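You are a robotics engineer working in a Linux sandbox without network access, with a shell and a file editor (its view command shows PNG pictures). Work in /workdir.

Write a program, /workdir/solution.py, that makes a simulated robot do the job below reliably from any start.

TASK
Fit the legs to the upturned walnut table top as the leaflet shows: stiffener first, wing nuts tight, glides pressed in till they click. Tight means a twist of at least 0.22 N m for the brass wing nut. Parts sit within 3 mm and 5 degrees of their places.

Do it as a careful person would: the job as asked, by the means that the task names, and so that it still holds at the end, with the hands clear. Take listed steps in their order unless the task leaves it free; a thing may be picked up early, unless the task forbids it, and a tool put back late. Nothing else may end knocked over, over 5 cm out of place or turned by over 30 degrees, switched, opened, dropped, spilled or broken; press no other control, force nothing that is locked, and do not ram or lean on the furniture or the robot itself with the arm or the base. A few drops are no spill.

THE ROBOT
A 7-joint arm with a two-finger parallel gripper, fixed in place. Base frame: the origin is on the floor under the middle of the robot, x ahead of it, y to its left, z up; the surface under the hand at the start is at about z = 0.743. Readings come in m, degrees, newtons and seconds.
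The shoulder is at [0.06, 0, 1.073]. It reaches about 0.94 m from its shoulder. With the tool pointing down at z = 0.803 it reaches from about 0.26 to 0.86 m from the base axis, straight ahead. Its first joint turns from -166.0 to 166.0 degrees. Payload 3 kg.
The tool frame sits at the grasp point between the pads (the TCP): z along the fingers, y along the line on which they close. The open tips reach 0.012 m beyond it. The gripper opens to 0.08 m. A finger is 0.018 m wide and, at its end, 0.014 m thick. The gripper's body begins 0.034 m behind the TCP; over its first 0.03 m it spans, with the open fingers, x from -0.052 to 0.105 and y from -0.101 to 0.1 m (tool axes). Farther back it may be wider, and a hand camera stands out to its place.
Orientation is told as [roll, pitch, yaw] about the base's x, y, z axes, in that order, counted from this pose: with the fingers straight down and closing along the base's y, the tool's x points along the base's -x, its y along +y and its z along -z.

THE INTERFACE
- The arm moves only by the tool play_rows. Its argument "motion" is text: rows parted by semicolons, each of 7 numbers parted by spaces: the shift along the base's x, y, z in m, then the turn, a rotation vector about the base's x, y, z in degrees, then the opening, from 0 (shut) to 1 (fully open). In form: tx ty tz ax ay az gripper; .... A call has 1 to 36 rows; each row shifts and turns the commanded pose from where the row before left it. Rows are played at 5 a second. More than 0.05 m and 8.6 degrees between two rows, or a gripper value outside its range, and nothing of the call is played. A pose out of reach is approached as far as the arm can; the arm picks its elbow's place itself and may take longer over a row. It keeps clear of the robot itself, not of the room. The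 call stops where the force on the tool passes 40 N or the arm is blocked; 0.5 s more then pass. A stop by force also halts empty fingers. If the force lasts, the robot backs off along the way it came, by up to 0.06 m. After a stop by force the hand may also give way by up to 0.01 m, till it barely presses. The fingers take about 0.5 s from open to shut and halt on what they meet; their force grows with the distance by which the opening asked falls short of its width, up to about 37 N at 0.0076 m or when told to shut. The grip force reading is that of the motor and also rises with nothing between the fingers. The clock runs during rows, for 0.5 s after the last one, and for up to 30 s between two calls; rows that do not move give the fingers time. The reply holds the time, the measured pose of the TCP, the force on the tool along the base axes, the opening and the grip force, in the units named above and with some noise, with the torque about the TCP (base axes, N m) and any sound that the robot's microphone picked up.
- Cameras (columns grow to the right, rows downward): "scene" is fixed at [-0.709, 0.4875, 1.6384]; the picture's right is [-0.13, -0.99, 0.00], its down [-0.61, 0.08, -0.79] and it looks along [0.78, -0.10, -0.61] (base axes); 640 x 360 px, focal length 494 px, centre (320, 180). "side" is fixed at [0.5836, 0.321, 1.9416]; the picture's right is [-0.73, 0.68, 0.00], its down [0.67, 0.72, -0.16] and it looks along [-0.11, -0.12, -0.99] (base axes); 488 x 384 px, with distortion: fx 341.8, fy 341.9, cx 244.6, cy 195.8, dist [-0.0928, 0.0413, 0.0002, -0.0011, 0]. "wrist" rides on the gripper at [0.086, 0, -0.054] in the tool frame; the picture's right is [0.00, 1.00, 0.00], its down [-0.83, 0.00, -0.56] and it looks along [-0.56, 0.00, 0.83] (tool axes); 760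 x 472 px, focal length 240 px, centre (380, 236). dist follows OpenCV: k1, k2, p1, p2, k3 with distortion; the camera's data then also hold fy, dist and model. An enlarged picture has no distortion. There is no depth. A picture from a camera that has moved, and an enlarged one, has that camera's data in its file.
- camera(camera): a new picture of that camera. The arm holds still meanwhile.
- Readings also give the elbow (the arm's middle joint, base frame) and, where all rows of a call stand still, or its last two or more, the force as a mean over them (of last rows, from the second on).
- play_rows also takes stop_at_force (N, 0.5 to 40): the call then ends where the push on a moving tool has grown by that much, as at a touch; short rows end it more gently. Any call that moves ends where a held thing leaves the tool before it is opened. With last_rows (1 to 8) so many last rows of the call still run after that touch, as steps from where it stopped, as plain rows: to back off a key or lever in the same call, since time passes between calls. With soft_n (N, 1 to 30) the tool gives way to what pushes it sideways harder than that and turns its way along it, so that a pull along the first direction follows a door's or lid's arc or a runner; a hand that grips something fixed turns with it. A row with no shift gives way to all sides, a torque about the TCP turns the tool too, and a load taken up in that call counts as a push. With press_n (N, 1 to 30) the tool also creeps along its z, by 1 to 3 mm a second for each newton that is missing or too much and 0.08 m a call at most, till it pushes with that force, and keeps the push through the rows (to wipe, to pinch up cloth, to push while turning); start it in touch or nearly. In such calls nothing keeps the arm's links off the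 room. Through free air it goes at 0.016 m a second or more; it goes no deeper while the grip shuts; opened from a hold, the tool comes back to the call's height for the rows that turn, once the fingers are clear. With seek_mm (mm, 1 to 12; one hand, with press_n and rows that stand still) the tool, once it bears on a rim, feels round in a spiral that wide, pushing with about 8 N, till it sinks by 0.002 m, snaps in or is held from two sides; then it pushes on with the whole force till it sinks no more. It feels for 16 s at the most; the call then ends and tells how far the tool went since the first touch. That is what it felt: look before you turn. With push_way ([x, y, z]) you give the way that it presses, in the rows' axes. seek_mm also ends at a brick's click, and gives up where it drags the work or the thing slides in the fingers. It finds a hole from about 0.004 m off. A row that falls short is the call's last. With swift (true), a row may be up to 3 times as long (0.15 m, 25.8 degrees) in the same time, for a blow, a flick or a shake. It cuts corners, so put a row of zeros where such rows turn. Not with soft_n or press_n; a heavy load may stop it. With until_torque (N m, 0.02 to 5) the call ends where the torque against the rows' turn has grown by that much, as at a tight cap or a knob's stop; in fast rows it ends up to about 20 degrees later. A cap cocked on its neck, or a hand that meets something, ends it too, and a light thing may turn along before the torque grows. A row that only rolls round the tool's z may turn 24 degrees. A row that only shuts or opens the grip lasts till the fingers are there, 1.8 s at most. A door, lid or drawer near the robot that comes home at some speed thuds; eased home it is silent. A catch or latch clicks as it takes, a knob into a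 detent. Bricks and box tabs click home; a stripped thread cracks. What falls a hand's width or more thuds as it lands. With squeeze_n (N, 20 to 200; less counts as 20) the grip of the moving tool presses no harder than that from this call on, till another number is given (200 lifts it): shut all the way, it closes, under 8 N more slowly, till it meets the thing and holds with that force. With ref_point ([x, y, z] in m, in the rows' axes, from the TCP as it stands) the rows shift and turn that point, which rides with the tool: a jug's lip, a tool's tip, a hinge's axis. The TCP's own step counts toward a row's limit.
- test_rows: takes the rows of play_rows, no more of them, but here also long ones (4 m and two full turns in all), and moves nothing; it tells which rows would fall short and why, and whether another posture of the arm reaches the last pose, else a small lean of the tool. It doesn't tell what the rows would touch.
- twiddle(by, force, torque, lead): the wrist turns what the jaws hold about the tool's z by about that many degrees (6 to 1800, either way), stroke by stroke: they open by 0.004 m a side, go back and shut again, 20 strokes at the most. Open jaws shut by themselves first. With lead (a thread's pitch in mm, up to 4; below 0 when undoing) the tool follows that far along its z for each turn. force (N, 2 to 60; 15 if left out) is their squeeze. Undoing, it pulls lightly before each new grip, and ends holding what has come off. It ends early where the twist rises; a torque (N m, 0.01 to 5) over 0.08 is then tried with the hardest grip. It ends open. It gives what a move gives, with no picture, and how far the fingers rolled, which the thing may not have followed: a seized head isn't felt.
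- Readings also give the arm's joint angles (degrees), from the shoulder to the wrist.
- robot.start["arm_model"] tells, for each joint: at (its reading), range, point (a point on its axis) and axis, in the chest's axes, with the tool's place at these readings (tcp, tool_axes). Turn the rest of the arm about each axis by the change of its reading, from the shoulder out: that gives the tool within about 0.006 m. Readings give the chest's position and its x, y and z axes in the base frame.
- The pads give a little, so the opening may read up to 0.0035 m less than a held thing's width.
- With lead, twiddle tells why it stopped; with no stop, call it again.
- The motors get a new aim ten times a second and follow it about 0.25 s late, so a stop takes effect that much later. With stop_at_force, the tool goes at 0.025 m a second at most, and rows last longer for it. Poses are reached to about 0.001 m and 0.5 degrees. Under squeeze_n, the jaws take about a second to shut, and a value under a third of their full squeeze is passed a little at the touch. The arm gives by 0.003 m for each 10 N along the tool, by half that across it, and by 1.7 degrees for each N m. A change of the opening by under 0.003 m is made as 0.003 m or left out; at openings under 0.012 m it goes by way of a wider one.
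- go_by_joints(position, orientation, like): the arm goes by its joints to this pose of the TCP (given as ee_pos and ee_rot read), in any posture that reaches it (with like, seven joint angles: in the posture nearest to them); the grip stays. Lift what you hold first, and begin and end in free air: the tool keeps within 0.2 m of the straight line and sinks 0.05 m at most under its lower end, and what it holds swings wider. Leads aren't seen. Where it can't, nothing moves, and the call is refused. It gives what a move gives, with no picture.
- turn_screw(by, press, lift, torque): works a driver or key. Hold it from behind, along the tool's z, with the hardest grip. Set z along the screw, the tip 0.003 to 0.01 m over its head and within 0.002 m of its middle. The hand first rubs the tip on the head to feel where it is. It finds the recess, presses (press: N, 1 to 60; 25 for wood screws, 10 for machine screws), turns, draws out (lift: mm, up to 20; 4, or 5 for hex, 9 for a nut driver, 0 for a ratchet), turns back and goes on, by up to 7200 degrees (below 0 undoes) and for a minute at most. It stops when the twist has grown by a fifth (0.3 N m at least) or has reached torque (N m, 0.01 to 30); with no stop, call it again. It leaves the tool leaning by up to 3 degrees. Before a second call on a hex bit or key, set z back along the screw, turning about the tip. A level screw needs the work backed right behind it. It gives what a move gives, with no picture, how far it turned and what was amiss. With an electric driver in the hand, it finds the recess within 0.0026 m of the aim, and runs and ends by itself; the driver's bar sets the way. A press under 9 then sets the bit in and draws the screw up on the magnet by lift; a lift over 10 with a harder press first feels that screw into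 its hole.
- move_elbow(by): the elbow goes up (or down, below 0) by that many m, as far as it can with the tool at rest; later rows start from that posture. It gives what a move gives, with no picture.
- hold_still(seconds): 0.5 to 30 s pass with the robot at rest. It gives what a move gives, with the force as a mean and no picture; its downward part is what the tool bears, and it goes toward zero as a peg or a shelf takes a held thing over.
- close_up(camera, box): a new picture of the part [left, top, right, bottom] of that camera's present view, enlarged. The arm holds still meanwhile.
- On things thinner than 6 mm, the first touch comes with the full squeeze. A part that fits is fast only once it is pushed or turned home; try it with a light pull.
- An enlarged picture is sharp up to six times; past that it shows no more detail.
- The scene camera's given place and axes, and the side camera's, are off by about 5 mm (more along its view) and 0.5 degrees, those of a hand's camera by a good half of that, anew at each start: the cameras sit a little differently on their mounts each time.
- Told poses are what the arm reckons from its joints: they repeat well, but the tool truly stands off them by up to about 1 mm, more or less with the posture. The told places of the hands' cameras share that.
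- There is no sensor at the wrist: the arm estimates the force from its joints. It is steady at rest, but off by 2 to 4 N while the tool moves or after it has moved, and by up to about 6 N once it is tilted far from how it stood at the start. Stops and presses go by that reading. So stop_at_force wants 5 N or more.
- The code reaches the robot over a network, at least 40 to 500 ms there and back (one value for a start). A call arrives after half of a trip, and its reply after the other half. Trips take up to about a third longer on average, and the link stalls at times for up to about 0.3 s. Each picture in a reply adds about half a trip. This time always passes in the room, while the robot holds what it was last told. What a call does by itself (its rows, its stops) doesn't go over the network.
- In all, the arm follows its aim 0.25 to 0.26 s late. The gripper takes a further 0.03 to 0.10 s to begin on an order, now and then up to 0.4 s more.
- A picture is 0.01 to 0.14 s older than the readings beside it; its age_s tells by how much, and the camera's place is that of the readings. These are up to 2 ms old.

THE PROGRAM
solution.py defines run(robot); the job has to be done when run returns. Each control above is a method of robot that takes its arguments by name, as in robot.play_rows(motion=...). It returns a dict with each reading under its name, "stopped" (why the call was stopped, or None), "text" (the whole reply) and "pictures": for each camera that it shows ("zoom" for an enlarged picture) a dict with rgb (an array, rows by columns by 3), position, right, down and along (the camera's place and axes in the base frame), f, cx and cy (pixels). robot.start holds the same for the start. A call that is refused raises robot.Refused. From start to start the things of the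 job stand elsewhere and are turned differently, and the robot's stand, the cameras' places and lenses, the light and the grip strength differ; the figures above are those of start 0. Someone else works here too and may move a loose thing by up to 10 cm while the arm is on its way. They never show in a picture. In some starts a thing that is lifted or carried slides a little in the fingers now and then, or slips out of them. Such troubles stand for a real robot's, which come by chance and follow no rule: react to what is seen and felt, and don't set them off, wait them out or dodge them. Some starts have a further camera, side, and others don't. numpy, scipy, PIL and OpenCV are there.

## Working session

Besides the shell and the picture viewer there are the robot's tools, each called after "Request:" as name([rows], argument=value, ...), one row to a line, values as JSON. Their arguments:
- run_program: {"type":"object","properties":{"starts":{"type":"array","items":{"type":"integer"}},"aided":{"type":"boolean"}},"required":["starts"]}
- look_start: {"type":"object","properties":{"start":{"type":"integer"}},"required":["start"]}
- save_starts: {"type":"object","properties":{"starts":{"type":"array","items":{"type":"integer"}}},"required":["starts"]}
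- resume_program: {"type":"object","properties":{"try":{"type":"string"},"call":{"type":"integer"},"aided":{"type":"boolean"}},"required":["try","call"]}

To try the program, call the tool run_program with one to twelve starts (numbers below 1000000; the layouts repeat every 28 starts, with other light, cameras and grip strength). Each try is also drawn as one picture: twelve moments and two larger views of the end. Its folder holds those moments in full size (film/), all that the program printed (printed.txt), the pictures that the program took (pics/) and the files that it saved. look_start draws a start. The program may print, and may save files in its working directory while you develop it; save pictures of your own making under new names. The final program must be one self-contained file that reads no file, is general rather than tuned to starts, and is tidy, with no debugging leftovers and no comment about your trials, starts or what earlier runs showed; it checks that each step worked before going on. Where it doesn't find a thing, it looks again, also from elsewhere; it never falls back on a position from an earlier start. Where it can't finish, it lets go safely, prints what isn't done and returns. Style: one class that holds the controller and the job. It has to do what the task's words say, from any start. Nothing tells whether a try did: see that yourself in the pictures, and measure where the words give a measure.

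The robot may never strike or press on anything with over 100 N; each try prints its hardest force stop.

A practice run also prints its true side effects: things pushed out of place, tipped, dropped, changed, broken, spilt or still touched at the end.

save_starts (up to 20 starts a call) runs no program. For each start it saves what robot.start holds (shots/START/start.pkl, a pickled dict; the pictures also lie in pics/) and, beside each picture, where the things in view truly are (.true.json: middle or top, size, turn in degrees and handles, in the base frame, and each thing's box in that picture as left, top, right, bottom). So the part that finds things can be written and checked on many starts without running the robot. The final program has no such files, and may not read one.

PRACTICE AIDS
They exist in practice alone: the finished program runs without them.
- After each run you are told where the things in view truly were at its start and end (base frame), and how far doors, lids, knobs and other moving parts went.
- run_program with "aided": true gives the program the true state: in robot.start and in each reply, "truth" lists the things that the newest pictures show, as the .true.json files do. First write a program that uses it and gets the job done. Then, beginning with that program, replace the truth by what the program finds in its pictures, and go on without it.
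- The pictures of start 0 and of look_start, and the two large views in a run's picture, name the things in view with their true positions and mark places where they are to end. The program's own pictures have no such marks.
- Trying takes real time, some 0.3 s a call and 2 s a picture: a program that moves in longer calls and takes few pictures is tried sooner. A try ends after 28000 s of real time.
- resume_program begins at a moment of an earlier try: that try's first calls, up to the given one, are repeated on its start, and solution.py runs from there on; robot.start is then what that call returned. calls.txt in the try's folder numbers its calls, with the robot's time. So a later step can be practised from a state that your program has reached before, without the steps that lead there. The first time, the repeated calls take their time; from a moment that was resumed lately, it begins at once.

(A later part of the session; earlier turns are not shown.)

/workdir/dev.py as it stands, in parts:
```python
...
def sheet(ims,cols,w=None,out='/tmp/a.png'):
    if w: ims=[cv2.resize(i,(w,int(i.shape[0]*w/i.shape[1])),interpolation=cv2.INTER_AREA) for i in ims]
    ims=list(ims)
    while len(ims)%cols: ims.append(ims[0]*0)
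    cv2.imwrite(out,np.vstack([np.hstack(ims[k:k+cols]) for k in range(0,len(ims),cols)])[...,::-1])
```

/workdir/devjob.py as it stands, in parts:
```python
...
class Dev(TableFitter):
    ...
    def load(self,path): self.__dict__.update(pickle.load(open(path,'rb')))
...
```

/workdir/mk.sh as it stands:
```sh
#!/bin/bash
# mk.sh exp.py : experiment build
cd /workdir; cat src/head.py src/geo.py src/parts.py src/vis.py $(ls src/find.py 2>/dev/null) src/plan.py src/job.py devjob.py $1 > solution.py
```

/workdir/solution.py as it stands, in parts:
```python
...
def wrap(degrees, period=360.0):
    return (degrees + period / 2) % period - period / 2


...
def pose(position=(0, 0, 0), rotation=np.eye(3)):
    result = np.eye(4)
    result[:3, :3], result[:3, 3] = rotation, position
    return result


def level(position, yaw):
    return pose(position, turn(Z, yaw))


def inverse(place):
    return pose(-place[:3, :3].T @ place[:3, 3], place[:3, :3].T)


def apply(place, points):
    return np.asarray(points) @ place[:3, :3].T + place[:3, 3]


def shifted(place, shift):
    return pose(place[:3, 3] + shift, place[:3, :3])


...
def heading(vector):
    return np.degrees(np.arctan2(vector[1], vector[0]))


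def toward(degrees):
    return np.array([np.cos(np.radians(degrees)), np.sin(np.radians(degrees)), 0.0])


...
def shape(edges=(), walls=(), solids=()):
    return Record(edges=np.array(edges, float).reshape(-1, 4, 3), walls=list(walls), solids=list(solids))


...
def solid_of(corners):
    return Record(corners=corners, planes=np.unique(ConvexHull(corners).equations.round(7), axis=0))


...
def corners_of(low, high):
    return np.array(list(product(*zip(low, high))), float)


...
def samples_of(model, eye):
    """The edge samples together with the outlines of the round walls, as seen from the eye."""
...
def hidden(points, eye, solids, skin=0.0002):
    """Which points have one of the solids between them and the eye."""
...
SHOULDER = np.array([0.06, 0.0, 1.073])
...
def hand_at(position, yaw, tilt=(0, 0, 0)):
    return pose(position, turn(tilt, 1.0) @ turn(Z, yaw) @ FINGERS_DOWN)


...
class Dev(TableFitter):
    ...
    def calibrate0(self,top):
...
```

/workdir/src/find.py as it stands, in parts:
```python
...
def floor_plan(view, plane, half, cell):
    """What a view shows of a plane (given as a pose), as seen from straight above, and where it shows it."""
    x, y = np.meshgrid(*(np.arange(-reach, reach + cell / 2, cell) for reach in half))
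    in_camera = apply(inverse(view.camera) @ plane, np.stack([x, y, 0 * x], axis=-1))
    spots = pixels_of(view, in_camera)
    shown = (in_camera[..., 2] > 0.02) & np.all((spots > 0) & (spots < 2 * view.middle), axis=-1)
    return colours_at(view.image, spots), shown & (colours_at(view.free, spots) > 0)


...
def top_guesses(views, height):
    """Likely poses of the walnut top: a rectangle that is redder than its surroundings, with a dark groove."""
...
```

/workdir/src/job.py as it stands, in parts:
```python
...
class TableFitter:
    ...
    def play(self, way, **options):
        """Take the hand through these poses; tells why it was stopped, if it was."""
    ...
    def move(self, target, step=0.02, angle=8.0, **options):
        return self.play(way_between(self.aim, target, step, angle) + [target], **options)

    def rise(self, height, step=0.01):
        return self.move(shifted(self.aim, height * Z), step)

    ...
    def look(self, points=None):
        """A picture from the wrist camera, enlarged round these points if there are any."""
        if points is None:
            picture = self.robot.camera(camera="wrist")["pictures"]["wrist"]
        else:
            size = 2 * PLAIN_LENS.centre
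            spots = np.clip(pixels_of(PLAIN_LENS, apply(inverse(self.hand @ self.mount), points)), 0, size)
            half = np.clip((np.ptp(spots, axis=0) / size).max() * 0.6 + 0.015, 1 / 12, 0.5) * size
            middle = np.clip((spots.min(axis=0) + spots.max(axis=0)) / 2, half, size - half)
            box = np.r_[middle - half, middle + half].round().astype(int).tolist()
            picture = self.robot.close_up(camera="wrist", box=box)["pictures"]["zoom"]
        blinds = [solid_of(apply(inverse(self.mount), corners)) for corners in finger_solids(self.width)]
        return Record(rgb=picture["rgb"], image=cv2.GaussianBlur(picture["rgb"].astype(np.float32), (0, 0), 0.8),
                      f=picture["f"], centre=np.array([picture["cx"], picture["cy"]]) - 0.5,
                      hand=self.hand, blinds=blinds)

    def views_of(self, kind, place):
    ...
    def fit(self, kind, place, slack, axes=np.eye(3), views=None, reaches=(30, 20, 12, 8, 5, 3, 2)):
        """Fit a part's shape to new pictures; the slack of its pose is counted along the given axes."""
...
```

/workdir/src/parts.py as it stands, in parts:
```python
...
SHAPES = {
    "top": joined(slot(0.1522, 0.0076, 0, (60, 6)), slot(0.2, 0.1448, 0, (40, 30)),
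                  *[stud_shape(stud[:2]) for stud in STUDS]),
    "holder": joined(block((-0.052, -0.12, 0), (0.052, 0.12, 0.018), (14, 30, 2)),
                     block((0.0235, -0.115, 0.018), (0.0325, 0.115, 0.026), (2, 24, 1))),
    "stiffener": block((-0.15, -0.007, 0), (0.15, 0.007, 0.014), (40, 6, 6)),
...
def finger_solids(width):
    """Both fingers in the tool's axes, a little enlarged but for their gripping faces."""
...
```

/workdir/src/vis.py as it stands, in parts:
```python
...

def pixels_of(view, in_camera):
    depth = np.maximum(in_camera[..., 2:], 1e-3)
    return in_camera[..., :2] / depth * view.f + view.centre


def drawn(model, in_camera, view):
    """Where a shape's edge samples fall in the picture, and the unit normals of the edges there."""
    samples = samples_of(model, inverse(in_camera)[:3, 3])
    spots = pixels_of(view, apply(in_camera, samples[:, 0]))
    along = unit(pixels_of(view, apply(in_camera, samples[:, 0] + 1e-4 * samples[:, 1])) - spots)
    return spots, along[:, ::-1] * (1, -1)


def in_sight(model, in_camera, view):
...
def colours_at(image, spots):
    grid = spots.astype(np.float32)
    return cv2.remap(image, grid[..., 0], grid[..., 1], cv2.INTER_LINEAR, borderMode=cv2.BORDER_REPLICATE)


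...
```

```bash
cd /workdir && python3 - <<'E'
s=open('/workdir/src/find.py').read()
s=s.replace('''    shown = (in_camera[..., 2] > 0.02) & np.all((spots > 0) & (spots < 2 * view.middle), axis=-1)
    return colours_at(view.image, spots), shown & (colours_at(view.free, spots) > 0)
''','''    shown = (in_camera[..., 2] > 0.02) & np.all((spots > 0) & (spots < view.image.shape[1::-1]), axis=-1)
    shown[shown] = ~hidden(in_camera[shown], np.zeros(3), view.blinds, -0.002)
    return colours_at(view.image, spots), shown
''')
s+='''

def edge_layers(view, spread):
    """How clear the picture's edges are in each of 12 directions, each edge widened by so many pixels."""
    slopes = np.stack([cv2.Sobel(view.image, -1, *order) / 4 for order in ((1, 0), (0, 1))], axis=-1)
    strength = np.linalg.norm(slopes, axis=-1)
    steepest = np.take_along_axis(slopes, strength.argmax(axis=-1)[..., None, None], axis=2)[:, :, 0]
    clear = np.clip((np.linalg.norm(strength, axis=-1) / (view.image.mean(axis=-1) + 40) - 0.03) / 0.12, 0, 1)
    facing = np.degrees(np.arctan2(steepest[..., 1], steepest[..., 0]))
    kernel = cv2.getStructuringElement(cv2.MORPH_ELLIPSE, (2 * spread + 1,) * 2)
    return np.array([cv2.dilate(clear * (np.abs(wrap(facing - 15 * index, 180)) < 15), kernel) for index in range(12)])


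def search_edges(view, model, places, reach, step):
    """Slide the shape sideways from each of these poses; gives the best score and pose for each, best first."""
    offsets = np.array(list(product(np.arange(-reach, reach + step / 2, step), repeat=2)))
    distance = np.linalg.norm(places[0][:3, 3] - view.camera[:3, 3])
    layers = edge_layers(view, int(np.ceil(0.6 * step * view.f / distance)))
    found = []
    for place in places:
        in_camera = inverse(view.camera) @ place
        seen = in_sight(model, in_camera, view)
        if seen.sum() < 12:
            continue
        normals = drawn(model, in_camera, view)[1][seen]
        points = apply(in_camera, samples_of(model, inverse(in_camera)[:3, 3])[seen, 0])
        spots = pixels_of(view, points + (offsets @ view.camera[:2, :3])[:, None]).round().astype(int)
        columns, rows = np.clip(spots, 0, np.array(view.image.shape[1::-1]) - 1).T
        facing = (np.degrees(np.arctan2(normals[:, 1], normals[:, 0])) / 15).round().astype(int) % 12
        scores = layers[facing[:, None], rows, columns].mean(axis=0)
        found.append((scores.max(), shifted(place, (*offsets[scores.argmax()], 0))))
    return sorted(found, key=lambda entry: -entry[0])
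'''
open('/workdir/src/find.py','w').write(s)

s=open('/workdir/src/job.py').read()
s=s.replace('''        blinds = [solid_of(apply(inverse(self.mount), corners)) for corners in finger_solids(self.width)]
        return Record(rgb=picture["rgb"], image=cv2.GaussianBlur(picture["rgb"].astype(np.float32), (0, 0), 0.8),
                      f=picture["f"], centre=np.array([picture["cx"], picture["cy"]]) - 0.5,
                      hand=self.hand, blinds=blinds)
''','''        return self.wrist_view(picture)

    def wrist_view(self, picture):
        view = view_of(picture)
        view.hand, view.camera = self.hand, self.hand @ self.mount
        view.blinds = [solid_of(apply(inverse(self.mount), corners)) for corners in hand_solids(self.width)]
        return view
''')
open('/workdir/src/job.py','w').write(s)

s=open('/workdir/src/vis.py').read()
s=s.replace('''def pixels_of(''','''def view_of(picture):
    axes = Rotation.from_matrix(np.transpose([picture[name] for name in ("right", "down", "along")]))
    return Record(rgb=picture["rgb"], image=cv2.GaussianBlur(picture["rgb"].astype(np.float32), (0, 0), 0.8),
                  f=picture["f"], centre=np.array([picture["cx"], picture["cy"]]) - 0.5,
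                  camera=pose(picture["position"], axes.as_matrix()), blinds=[])


def pixels_of(''',1)
open('/workdir/src/vis.py','w').write(s)

s=open('/workdir/src/parts.py').read()
s=s.rstrip()+'''


def hand_solids(width):
    """All of the hand that the wrist camera sees."""
    return [*finger_solids(width), corners_of((-0.022, -0.102, -0.05), (0.022, 0.102, -0.034))]


'''
open('/workdir/src/parts.py','w').write(s)
E
cat > /tmp/x1.py <<'E'
def run(robot):
    c=Dev(robot); st=robot.start
    views=[view_of(st['pictures']['scene']),c.wrist_view(st['pictures']['wrist'])]
    g=top_guesses(views,0.771)[0][0]
    az=heading(g[:3,3]-SHOULDER); r=np.linalg.norm((g[:3,3]-SHOULDER)[:2])
    c.move(shifted(c.aim,Z*(1.1-c.aim[2,3])),0.04)
    c.move(hand_at(SHOULDER*(1,1,0)+toward(az)*max(r-0.1,0.38)+Z*1.1,az),0.04); c.play([c.aim])
    v=c.look(); data={'first':v}
    g=top_guesses([v],0.771)[0][0]
    t0=time.time()
    f=search_edges(v,SHAPES['top'],[g@level((0,0,0),a) for a in range(-15,16,2)],0.06,0.004)
    top=f[0][1]
    if top[:3,1]@(top[:3,3]-SHOULDER)<0: top=top@level((0,0,0),180)
    top2,sup=c.fit('top',top,(0.005,0.005,0,0,0,1),views=[v],reaches=(5,3,2))
    print('guess',g[:2,3],'search',top[:2,3],heading(top[:3,0]),'%.2f %.2f'%(f[0][0],f[-1][0]),'sup %.2f'%sup,time.time()-t0)
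    c.calibrate0(top2); c.rise(0.15,0.04)
    data['top']=c.top; data['mount']=c.mount; data['views']=[]; data['truth']=[]
    for x in (0.36,0,-0.36):
        P=apply(c.top,(x,-0.08,0)); P[2]=1.04
        c.move(hand_at(P,heading(c.top[:3,1])),0.04); c.play([c.aim])
        v=c.look(); del v.image; data['views'].append(v); data['truth']+=c.robot.r.camera(camera='wrist').get('truth',[])
    del data['first'].image
    pickle.dump(data,open('data.pkl','wb'))
E
./mk.sh /tmp/x1.py && python3 -c "exec(open('/workdir/solution.py').read().replace(\"open('log.txt','w')\",'None'))"
```

```text
(no output)
```

Request:
run_program(starts=[28,29,30,31,32,33,34], aided=true)

```text
start 28: the program ran to its end; ended at 42 s after 37 calls; force stops 0; side effects: none; picture: runs/018_start28/film.png
truly, at the start (base frame, m): steel stiffener middle [0.922, 0.018, 0.747], turned -153.0 degrees; steel leg frame middle [0.222, 0.44, 0.8], turned -45.0 degrees; steel leg frame middle [0.651, 0.084, 0.8], turned -48.0 degrees; wide washer middle [0.1, 0.477, 0.767], turned -46.0 degrees; wide washer middle [0.143, 0.519, 0.767], turned -46.0 degrees; wide washer middle [0.185, 0.561, 0.767], turned -46.0 degrees; wide washer middle [0.228, 0.603, 0.767], turned -46.0 degrees; brass wing nut middle [0.688, 0.02, 0.75], turned 21.0 degrees; white glide middle [0.339, 0.652, 0.75], turned -149.0 degrees; brass wing nut middle [0.799, 0.119, 0.75], turned -50.0 degrees; white glide middle [0.056, 0.399, 0.75], turned 61.0 degrees; brass wing nut middle [0.661, -0.154, 0.75], turned 149.0 degrees; white glide middle [-0.012, 0.537, 0.75], turned 122.0 degrees; brass wing nut middle [0.75, 0.04, 0.75], turned -175.0 degrees; white glide middle [0.194, 0.702, 0.753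], turned -1.0 degrees; walnut table top middle [0.438, 0.269, 0.766], turned -45.0 degrees
truly, at the end (base frame, m): steel stiffener middle [0.922, 0.018, 0.747], turned -153.0 degrees; steel leg frame middle [0.222, 0.44, 0.8], turned -45.0 degrees; steel leg frame middle [0.651, 0.084, 0.8], turned -48.0 degrees; wide washer middle [0.1, 0.477, 0.767], turned -46.0 degrees; wide washer middle [0.143, 0.519, 0.767], turned -46.0 degrees; wide washer middle [0.185, 0.561, 0.767], turned -46.0 degrees; wide washer middle [0.228, 0.603, 0.767], turned -46.0 degrees; white glide middle [0.339, 0.652, 0.75], turned -149.0 degrees; brass wing nut middle [0.799, 0.119, 0.75], turned -50.0 degrees; white glide middle [0.056, 0.399, 0.75], turned 61.0 degrees; white glide middle [-0.012, 0.537, 0.75], turned 122.0 degrees; white glide middle [0.194, 0.702, 0.753], turned -1.0 degrees; fittings holder middle [0.144, 0.56, 0.753], turned -46.0 degrees
guess [0.44 0.27] search [0.44 0.27] -46.00000000000002 0.93 0.43 sup 0.87 0.47101473808288574

start 29: the program ran to its end; ended at 53 s after 37 calls; force stops 0; side effects: none; picture: runs/018_start29/film.png
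truly, at the start (base frame, m): steel stiffener middle [0.639, 0.21, 0.747], turned 46.0 degrees; steel leg frame middle [0.216, 0.633, 0.8], turned -47.0 degrees; steel leg frame middle [0.576, 0.236, 0.8], turned -39.0 degrees; wide washer middle [0.09, 0.61, 0.767], turned -44.0 degrees; wide washer middle [0.132, 0.653, 0.767], turned -44.0 degrees; wide washer middle [0.174, 0.696, 0.767], turned -44.0 degrees; wide washer middle [0.215, 0.739, 0.767], turned -44.0 degrees; brass wing nut middle [0.596, 0.059, 0.75], turned 3.0 degrees; white glide middle [0.113, 0.836, 0.75], turned -25.0 degrees; brass wing nut middle [0.725, 0.393, 0.75], turned 150.0 degrees; white glide middle [0.038, 0.777, 0.75], turned 68.0 degrees; brass wing nut middle [0.777, 0.178, 0.75], turned -55.0 degrees; white glide middle [0.09, 0.503, 0.75], turned 101.0 degrees; brass wing nut middle [0.66, 0.122, 0.75], turned -144.0 degrees; white glide middle [0.404, 0.726, 0.75], turned 92.0 degrees; fittings holder middle [0.133, 0.694, 0.753], turned -44.0 degrees
truly, at the end (base frame, m): steel stiffener middle [0.639, 0.21, 0.747], turned 46.0 degrees; steel leg frame middle [0.216, 0.633, 0.8], turned -47.0 degrees; steel leg frame middle [0.576, 0.236, 0.8], turned -39.0 degrees; wide washer middle [0.09, 0.61, 0.767], turned -44.0 degrees; wide washer middle [0.132, 0.653, 0.767], turned -44.0 degrees; wide washer middle [0.174, 0.696, 0.767], turned -44.0 degrees; wide washer middle [0.215, 0.739, 0.767], turned -44.0 degrees; brass wing nut middle [0.596, 0.059, 0.75], turned 3.0 degrees; white glide middle [0.113, 0.836, 0.75], turned -25.0 degrees; brass wing nut middle [0.725, 0.393, 0.75], turned 150.0 degrees; white glide middle [0.038, 0.777, 0.75], turned 68.0 degrees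; brass wing nut middle [0.777, 0.178, 0.75], turned -55.0 degrees; white glide middle [0.09, 0.503, 0.75], turned 101.0 degrees; brass wing nut middle [0.66, 0.122, 0.75], turned -144.0 degrees; white glide middle [0.404, 0.726, 0.75], turned 92.0 degrees; fittings holder middle [0.133, 0.694, 0.753], turned -44.0 degrees
guess [0.4  0.44] search [0.4  0.45] -44.00000000000002 0.96 0.49 sup 0.93 0.44967222213745117

start 30: the program ran to its end; ended at 51 s after 37 calls; force stops 0; side effects: none; picture: runs/018_start30/film.png
truly, at the start (base frame, m): steel stiffener middle [0.576, -0.378, 0.747], turned 8.0 degrees; steel leg frame middle [0.491, 0.252, 0.8], turned -96.0 degrees; steel leg frame middle [0.452, -0.293, 0.8], turned -89.0 degrees; wide washer middle [0.41, 0.332, 0.767], turned -90.0 degrees; wide washer middle [0.47, 0.332, 0.767], turned -90.0 degrees; wide washer middle [0.53, 0.332, 0.767], turned -90.0 degrees; wide washer middle [0.59, 0.332, 0.767], turned -90.0 degrees; brass wing nut middle [0.466, -0.502, 0.75], turned -39.0 degrees; white glide middle [0.71, 0.395, 0.75], turned 121.0 degrees; brass wing nut middle [0.589, -0.48, 0.75], turned -17.0 degrees; white glide middle [0.321, 0.309, 0.75], turned 0.0 degrees; white glide middle [0.346, 0.368, 0.75], turned -92.0 degrees; brass wing nut middle [0.691, -0.27, 0.75], turned 123.0 degrees; white glide middle [0.59, 0.471, 0.75], turned 146.0 degrees; walnut table top middle [0.5, -0.02, 0.766], turned -90.0 degrees
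truly, at the end (base frame, m): steel stiffener middle [0.576, -0.378, 0.747], turned 8.0 degrees; steel leg frame middle [0.491, 0.252, 0.8], turned -96.0 degrees; steel leg frame middle [0.452, -0.293, 0.8], turned -89.0 degrees; wide washer middle [0.41, 0.332, 0.767], turned -90.0 degrees; wide washer middle [0.47, 0.332, 0.767], turned -90.0 degrees; wide washer middle [0.53, 0.332, 0.767], turned -90.0 degrees; wide washer middle [0.59, 0.332, 0.767], turned -90.0 degrees; brass wing nut middle [0.466, -0.502, 0.75], turned -39.0 degrees; white glide middle [0.71, 0.395, 0.75], turned 121.0 degrees; brass wing nut middle [0.589, -0.48, 0.75], turned -17.0 degrees; white glide middle [0.321, 0.309, 0.75], turned 0.0 degrees; brass wing nut middle [0.615, -0.302, 0.75], turned 90.0 degrees; white glide middle [0.346, 0.368, 0.75], turned -92.0 degrees; brass wing nut middle [0.691, -0.27, 0.75], turned 123.0 degrees; white glide middle [0.59, 0.471, 0.75], turned 146.0 degrees; fittings holder middle [0.5, 0.36, 0.753], turned -90.0 degrees
guess [ 0.5  -0.02] search [ 0.5  -0.02] -91.00000000000003 0.95 0.44 sup 0.91 0.8285543918609619

start 31: the program ran to its end; ended at 44 s after 37 calls; force stops 0; side effects: none; picture: runs/018_start31/film.png
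truly, at the start (base frame, m): steel stiffener middle [0.636, 0.063, 0.747], turned 47.0 degrees; steel leg frame middle [0.204, 0.487, 0.8], turned -46.0 degrees; steel leg frame middle [0.592, 0.126, 0.8], turned -43.0 degrees; wide washer middle [0.088, 0.477, 0.767], turned -45.0 degrees; wide washer middle [0.131, 0.52, 0.767], turned -45.0 degrees; wide washer middle [0.174, 0.562, 0.767], turned -45.0 degrees; wide washer middle [0.216, 0.604, 0.767], turned -45.0 degrees; brass wing nut middle [0.733, 0.081, 0.75], turned -71.0 degrees; white glide middle [0.386, 0.643, 0.75], turned -109.0 degrees; brass wing nut middle [0.579, -0.072, 0.75], turned 100.0 degrees; white glide middle [0.179, 0.262, 0.75], turned -158.0 degrees; brass wing nut middle [0.779, 0.022, 0.75], turned 157.0 degrees; white glide middle [0.101, 0.695, 0.75], turned 118.0 degrees; brass wing nut middle [0.806, 0.273, 0.75], turned -134.0 degrees; white glide middle [0.359, 0.728, 0.75], turned 171.0 degrees; walnut table top middle [0.403, 0.304, 0.766], turned -45.0 degrees
truly, at the end (base frame, m): steel stiffener middle [0.636, 0.063, 0.747], turned 47.0 degrees; steel leg frame middle [0.204, 0.487, 0.8], turned -46.0 degrees; steel leg frame middle [0.592, 0.126, 0.8], turned -43.0 degrees; wide washer middle [0.088, 0.477, 0.767], turned -45.0 degrees; wide washer middle [0.131, 0.52, 0.767], turned -45.0 degrees; wide washer middle [0.174, 0.562, 0.767], turned -45.0 degrees; wide washer middle [0.216, 0.604, 0.767], turned -45.0 degrees; brass wing nut middle [0.733, 0.081, 0.75], turned -71.0 degrees; white glide middle [0.386, 0.643, 0.75], turned -109.0 degrees; brass wing nut middle [0.579, -0.072, 0.75], turned 100.0 degrees; white glide middle [0.179, 0.262, 0.75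], turned -158.0 degrees; brass wing nut middle [0.779, 0.022, 0.75], turned 157.0 degrees; white glide middle [0.101, 0.695, 0.75], turned 118.0 degrees; brass wing nut middle [0.806, 0.273, 0.75], turned -134.0 degrees; white glide middle [0.359, 0.728, 0.75], turned 171.0 degrees; fittings holder middle [0.133, 0.561, 0.753], turned -45.0 degrees
guess [0.4  0.31] search [0.4 0.3] -44.00000000000002 0.92 0.41 sup 0.74 0.6479721069335938

start 32: the program ran to its end; ended at 51 s after 37 calls; force stops 0; side effects: none; picture: runs/018_start32/film.png
truly, at the start (base frame, m): steel stiffener middle [0.814, 0.203, 0.747], turned 51.0 degrees; steel leg frame middle [0.337, 0.638, 0.8], turned -43.0 degrees; steel leg frame middle [0.674, 0.217, 0.8], turned -44.0 degrees; wide washer middle [0.197, 0.595, 0.767], turned -45.0 degrees; wide washer middle [0.239, 0.638, 0.767], turned -45.0 degrees; wide washer middle [0.282, 0.68, 0.767], turned -45.0 degrees; wide washer middle [0.324, 0.723, 0.767], turned -45.0 degrees; brass wing nut middle [0.768, 0.011, 0.75], turned -131.0 degrees; white glide middle [0.316, 0.358, 0.75], turned -57.0 degrees; brass wing nut middle [0.848, 0.147, 0.75], turned -105.0 degrees; white glide middle [0.122, 0.569, 0.75], turned -58.0 degrees; brass wing nut middle [0.9, 0.107, 0.75], turned -87.0 degrees; white glide middle [0.456, 0.79, 0.75], turned -152.0 degrees; brass wing nut middle [0.664, 0.025, 0.75], turned -61.0 degrees; white glide middle [0.143, 0.754, 0.75], turned -28.0 degrees; fittings holder middle [0.241, 0.679, 0.753], turned -45.0 degrees
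truly, at the end (base frame, m): steel stiffener middle [0.814, 0.203, 0.747], turned 51.0 degrees; steel leg frame middle [0.337, 0.638, 0.8], turned -43.0 degrees; steel leg frame middle [0.674, 0.217, 0.8], turned -44.0 degrees; wide washer middle [0.197, 0.595, 0.767], turned -45.0 degrees; wide washer middle [0.239, 0.638, 0.767], turned -45.0 degrees; wide washer middle [0.282, 0.68, 0.767], turned -45.0 degrees; wide washer middle [0.324, 0.723, 0.767], turned -45.0 degrees; brass wing nut middle [0.768, 0.011, 0.75], turned -131.0 degrees; white glide middle [0.316, 0.358, 0.75], turned -57.0 degrees; brass wing nut middle [0.848, 0.147, 0.75], turned -105.0 degrees; white glide middle [0.122, 0.569, 0.75], turned -58.0 degrees; brass wing nut middle [0.9, 0.107, 0.75], turned -87.0 degrees; white glide middle [0.456, 0.79, 0.75], turned -152.0 degrees; brass wing nut middle [0.664, 0.025, 0.75], turned -61.0 degrees; white glide middle [0.143, 0.754, 0.75], turned -28.0 degrees; fittings holder middle [0.241, 0.679, 0.753], turned -45.0 degrees
guess [0.51 0.41] search [0.51 0.41] -46.00000000000002 0.94 0.38 sup 0.87 0.47779321670532227

start 33: the program ran to its end; ended at 42 s after 37 calls; force stops 0; side effects: none; picture: runs/018_start33/film.png
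truly, at the start (base frame, m): steel stiffener middle [0.585, -0.062, 0.747], turned -48.0 degrees; steel leg frame middle [0.332, 0.562, 0.8], turned -48.0 degrees; steel leg frame middle [0.684, 0.103, 0.8], turned -44.0 degrees; wide washer middle [0.16, 0.511, 0.767], turned -44.0 degrees; wide washer middle [0.201, 0.555, 0.767], turned -44.0 degrees; wide washer middle [0.243, 0.598, 0.767], turned -44.0 degrees; wide washer middle [0.284, 0.642, 0.767], turned -44.0 degrees; brass wing nut middle [0.725, 0.036, 0.75], turned -129.0 degrees; white glide middle [0.184, 0.414, 0.75], turned 150.0 degrees; brass wing nut middle [0.885, 0.105, 0.75], turned 118.0 degrees; white glide middle [0.111, 0.658, 0.75], turned 148.0 degrees; brass wing nut middle [0.749, -0.121, 0.75], turned 72.0 degrees; white glide middle [0.065, 0.495, 0.75], turned -138.0 degrees; brass wing nut middle [0.814, 0.064, 0.75], turned -176.0 degrees; white glide middle [0.283, 0.754, 0.75], turned 38.0 degrees; walnut table top middle [0.474, 0.304, 0.766], turned -45.0 degrees
truly, at the end (base frame, m): steel stiffener middle [0.585, -0.062, 0.747], turned -48.0 degrees; steel leg frame middle [0.332, 0.562, 0.8], turned -48.0 degrees; steel leg frame middle [0.684, 0.103, 0.8], turned -44.0 degrees; wide washer middle [0.16, 0.511, 0.767], turned -44.0 degrees; wide washer middle [0.201, 0.555, 0.767], turned -44.0 degrees; wide washer middle [0.243, 0.598, 0.767], turned -44.0 degrees; wide washer middle [0.284, 0.642, 0.767], turned -44.0 degrees; brass wing nut middle [0.725, 0.036, 0.75], turned -129.0 degrees; white glide middle [0.184, 0.414, 0.75], turned 150.0 degrees; brass wing nut middle [0.885, 0.105, 0.75], turned 118.0 degrees; white glide middle [0.111, 0.658, 0.75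], turned 148.0 degrees; brass wing nut middle [0.749, -0.121, 0.75], turned 72.0 degrees; white glide middle [0.065, 0.495, 0.75], turned -138.0 degrees; brass wing nut middle [0.814, 0.064, 0.75], turned -176.0 degrees; white glide middle [0.283, 0.754, 0.75], turned 38.0 degrees; fittings holder middle [0.202, 0.596, 0.753], turned -44.0 degrees
guess [0.48 0.31] search [0.47 0.3 ] -44.00000000000002 0.91 0.49 sup 0.72 0.6784970760345459

start 34: the program ran to its end; ended at 44 s after 37 calls; force stops 0; side effects: none; picture: runs/018_start34/film.png
truly, at the start (base frame, m): steel stiffener middle [0.364, 0.218, 0.747], turned -45.0 degrees; steel leg frame middle [0.21, 0.576, 0.8], turned -42.0 degrees; steel leg frame middle [0.629, 0.22, 0.8], turned -46.0 degrees; wide washer middle [0.126, 0.599, 0.767], turned -45.0 degrees; wide washer middle [0.169, 0.642, 0.767], turned -45.0 degrees; wide washer middle [0.211, 0.684, 0.767], turned -45.0 degrees; wide washer middle [0.254, 0.726, 0.767], turned -45.0 degrees; brass wing nut middle [0.638, 0.07, 0.75], turned 82.0 degrees; white glide middle [0.122, 0.78, 0.75], turned 24.0 degrees; brass wing nut middle [0.696, 0.0, 0.75], turned -103.0 degrees; white glide middle [0.036, 0.719, 0.75], turned 155.0 degrees; brass wing nut middle [0.777, 0.357, 0.75], turned -103.0 degrees; white glide middle [0.35, 0.726, 0.75], turned -137.0 degrees; brass wing nut middle [0.763, 0.255, 0.75], turned -136.0 degrees; white glide middle [0.29, 0.799, 0.75], turned -36.0 degrees; fittings holder middle [0.17, 0.683, 0.753], turned -45.0 degrees
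truly, at the end (base frame, m): steel stiffener middle [0.364, 0.218, 0.747], turned -45.0 degrees; steel leg frame middle [0.21, 0.576, 0.8], turned -42.0 degrees; steel leg frame middle [0.629, 0.22, 0.8], turned -46.0 degrees; wide washer middle [0.126, 0.599, 0.767], turned -45.0 degrees; wide washer middle [0.169, 0.642, 0.767], turned -45.0 degrees; wide washer middle [0.211, 0.684, 0.767], turned -45.0 degrees; wide washer middle [0.254, 0.726, 0.767], turned -45.0 degrees; brass wing nut middle [0.638, 0.07, 0.75], turned 82.0 degrees; white glide middle [0.122, 0.78, 0.75], turned 24.0 degrees; brass wing nut middle [0.696, 0.0, 0.75], turned -103.0 degrees; white glide middle [0.036, 0.719, 0.75], turned 155.0 degrees; brass wing nut middle [0.777, 0.357, 0.75], turned -103.0 degrees; white glide middle [0.35, 0.726, 0.75], turned -137.0 degrees; brass wing nut middle [0.763, 0.255, 0.75], turned -136.0 degrees; white glide middle [0.29, 0.799, 0.75], turned -36.0 degrees; fittings holder middle [0.17, 0.683, 0.753], turned -45.0 degrees
guess [0.44 0.4 ] search [0.44 0.41] -44.00000000000002 0.95 0.46 sup 0.94 0.5053567886352539
```

```bash
cd /workdir && ls runs | tail -8 && cat runs/018_start*/log.txt && python3 - <<'E'
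exec(open('/workdir/dev.py').read())
ims=[]
for s in (28,31,32):
    d=pickle.load(open(f'runs/018_start{s}/data.pkl','rb'))
    ims+=[v.rgb for v in d['views']]
sheet(ims,3,640)
E
```

```text
017_start2
018_start28
018_start29
018_start30
018_start31
018_start32
018_start33
018_start34
4 fit top  [-0.6  -0.18  0.    0.    0.    1.08] sup 0.87
calib [-4.82  0.73 -0.9  -0.   -0.02 -0.06] [ 2.07 -2.   -4.12  0.22  0.08  0.04] 0.9456251263618469
4 fit top  [ 0.59 -1.44  0.    0.    0.   -0.61] sup 0.93
calib [ 2.76 -0.22 -0.66  0.12 -0.08 -0.39] [ 0.08  1.23 -0.93  0.   -0.21  0.3 ] 0.9239189624786377
4 fit top  [-0.14 -1.08  0.    0.    0.    1.35] sup 0.91
calib [ 4.08 -2.58  0.37  0.05 -0.03 -0.39] [-0.45  0.58  1.7  -0.3  -0.32  0.35] 0.8824791312217712
4 fit top  [ 1.77 -0.2   0.    0.    0.   -0.69] sup 0.74
calib [ 1.21  0.45 -1.36 -0.02 -0.02 -0.31] [-1.2   1.77 -2.57  0.17 -0.15  0.07] 0.9490810036659241
4 fit top  [ 0.63 -2.11  0.    0.    0.    1.04] sup 0.87
calib [ 0.34 -0.13 -0.72 -0.   -0.03 -0.06] [ 1.01  1.04 -1.34  0.15 -0.32 -0.05] 0.9154131412506104
4 fit top  [ 4.22 -0.35  0.    0.    0.   -0.24] sup 0.72
calib [-1.6   1.    2.82  0.05 -0.02 -0.82] [-3.05  0.34  7.98  0.24  0.14  0.09] 0.9514532089233398
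4 fit top  [ 0.85  0.91  0.    0.    0.   -0.81] sup 0.94
calib [-2.11  1.05 -0.08  0.03 -0.01 -0.24] [0.69 0.16 0.02 0.03 0.12 0.27] 0.9544835090637207
```

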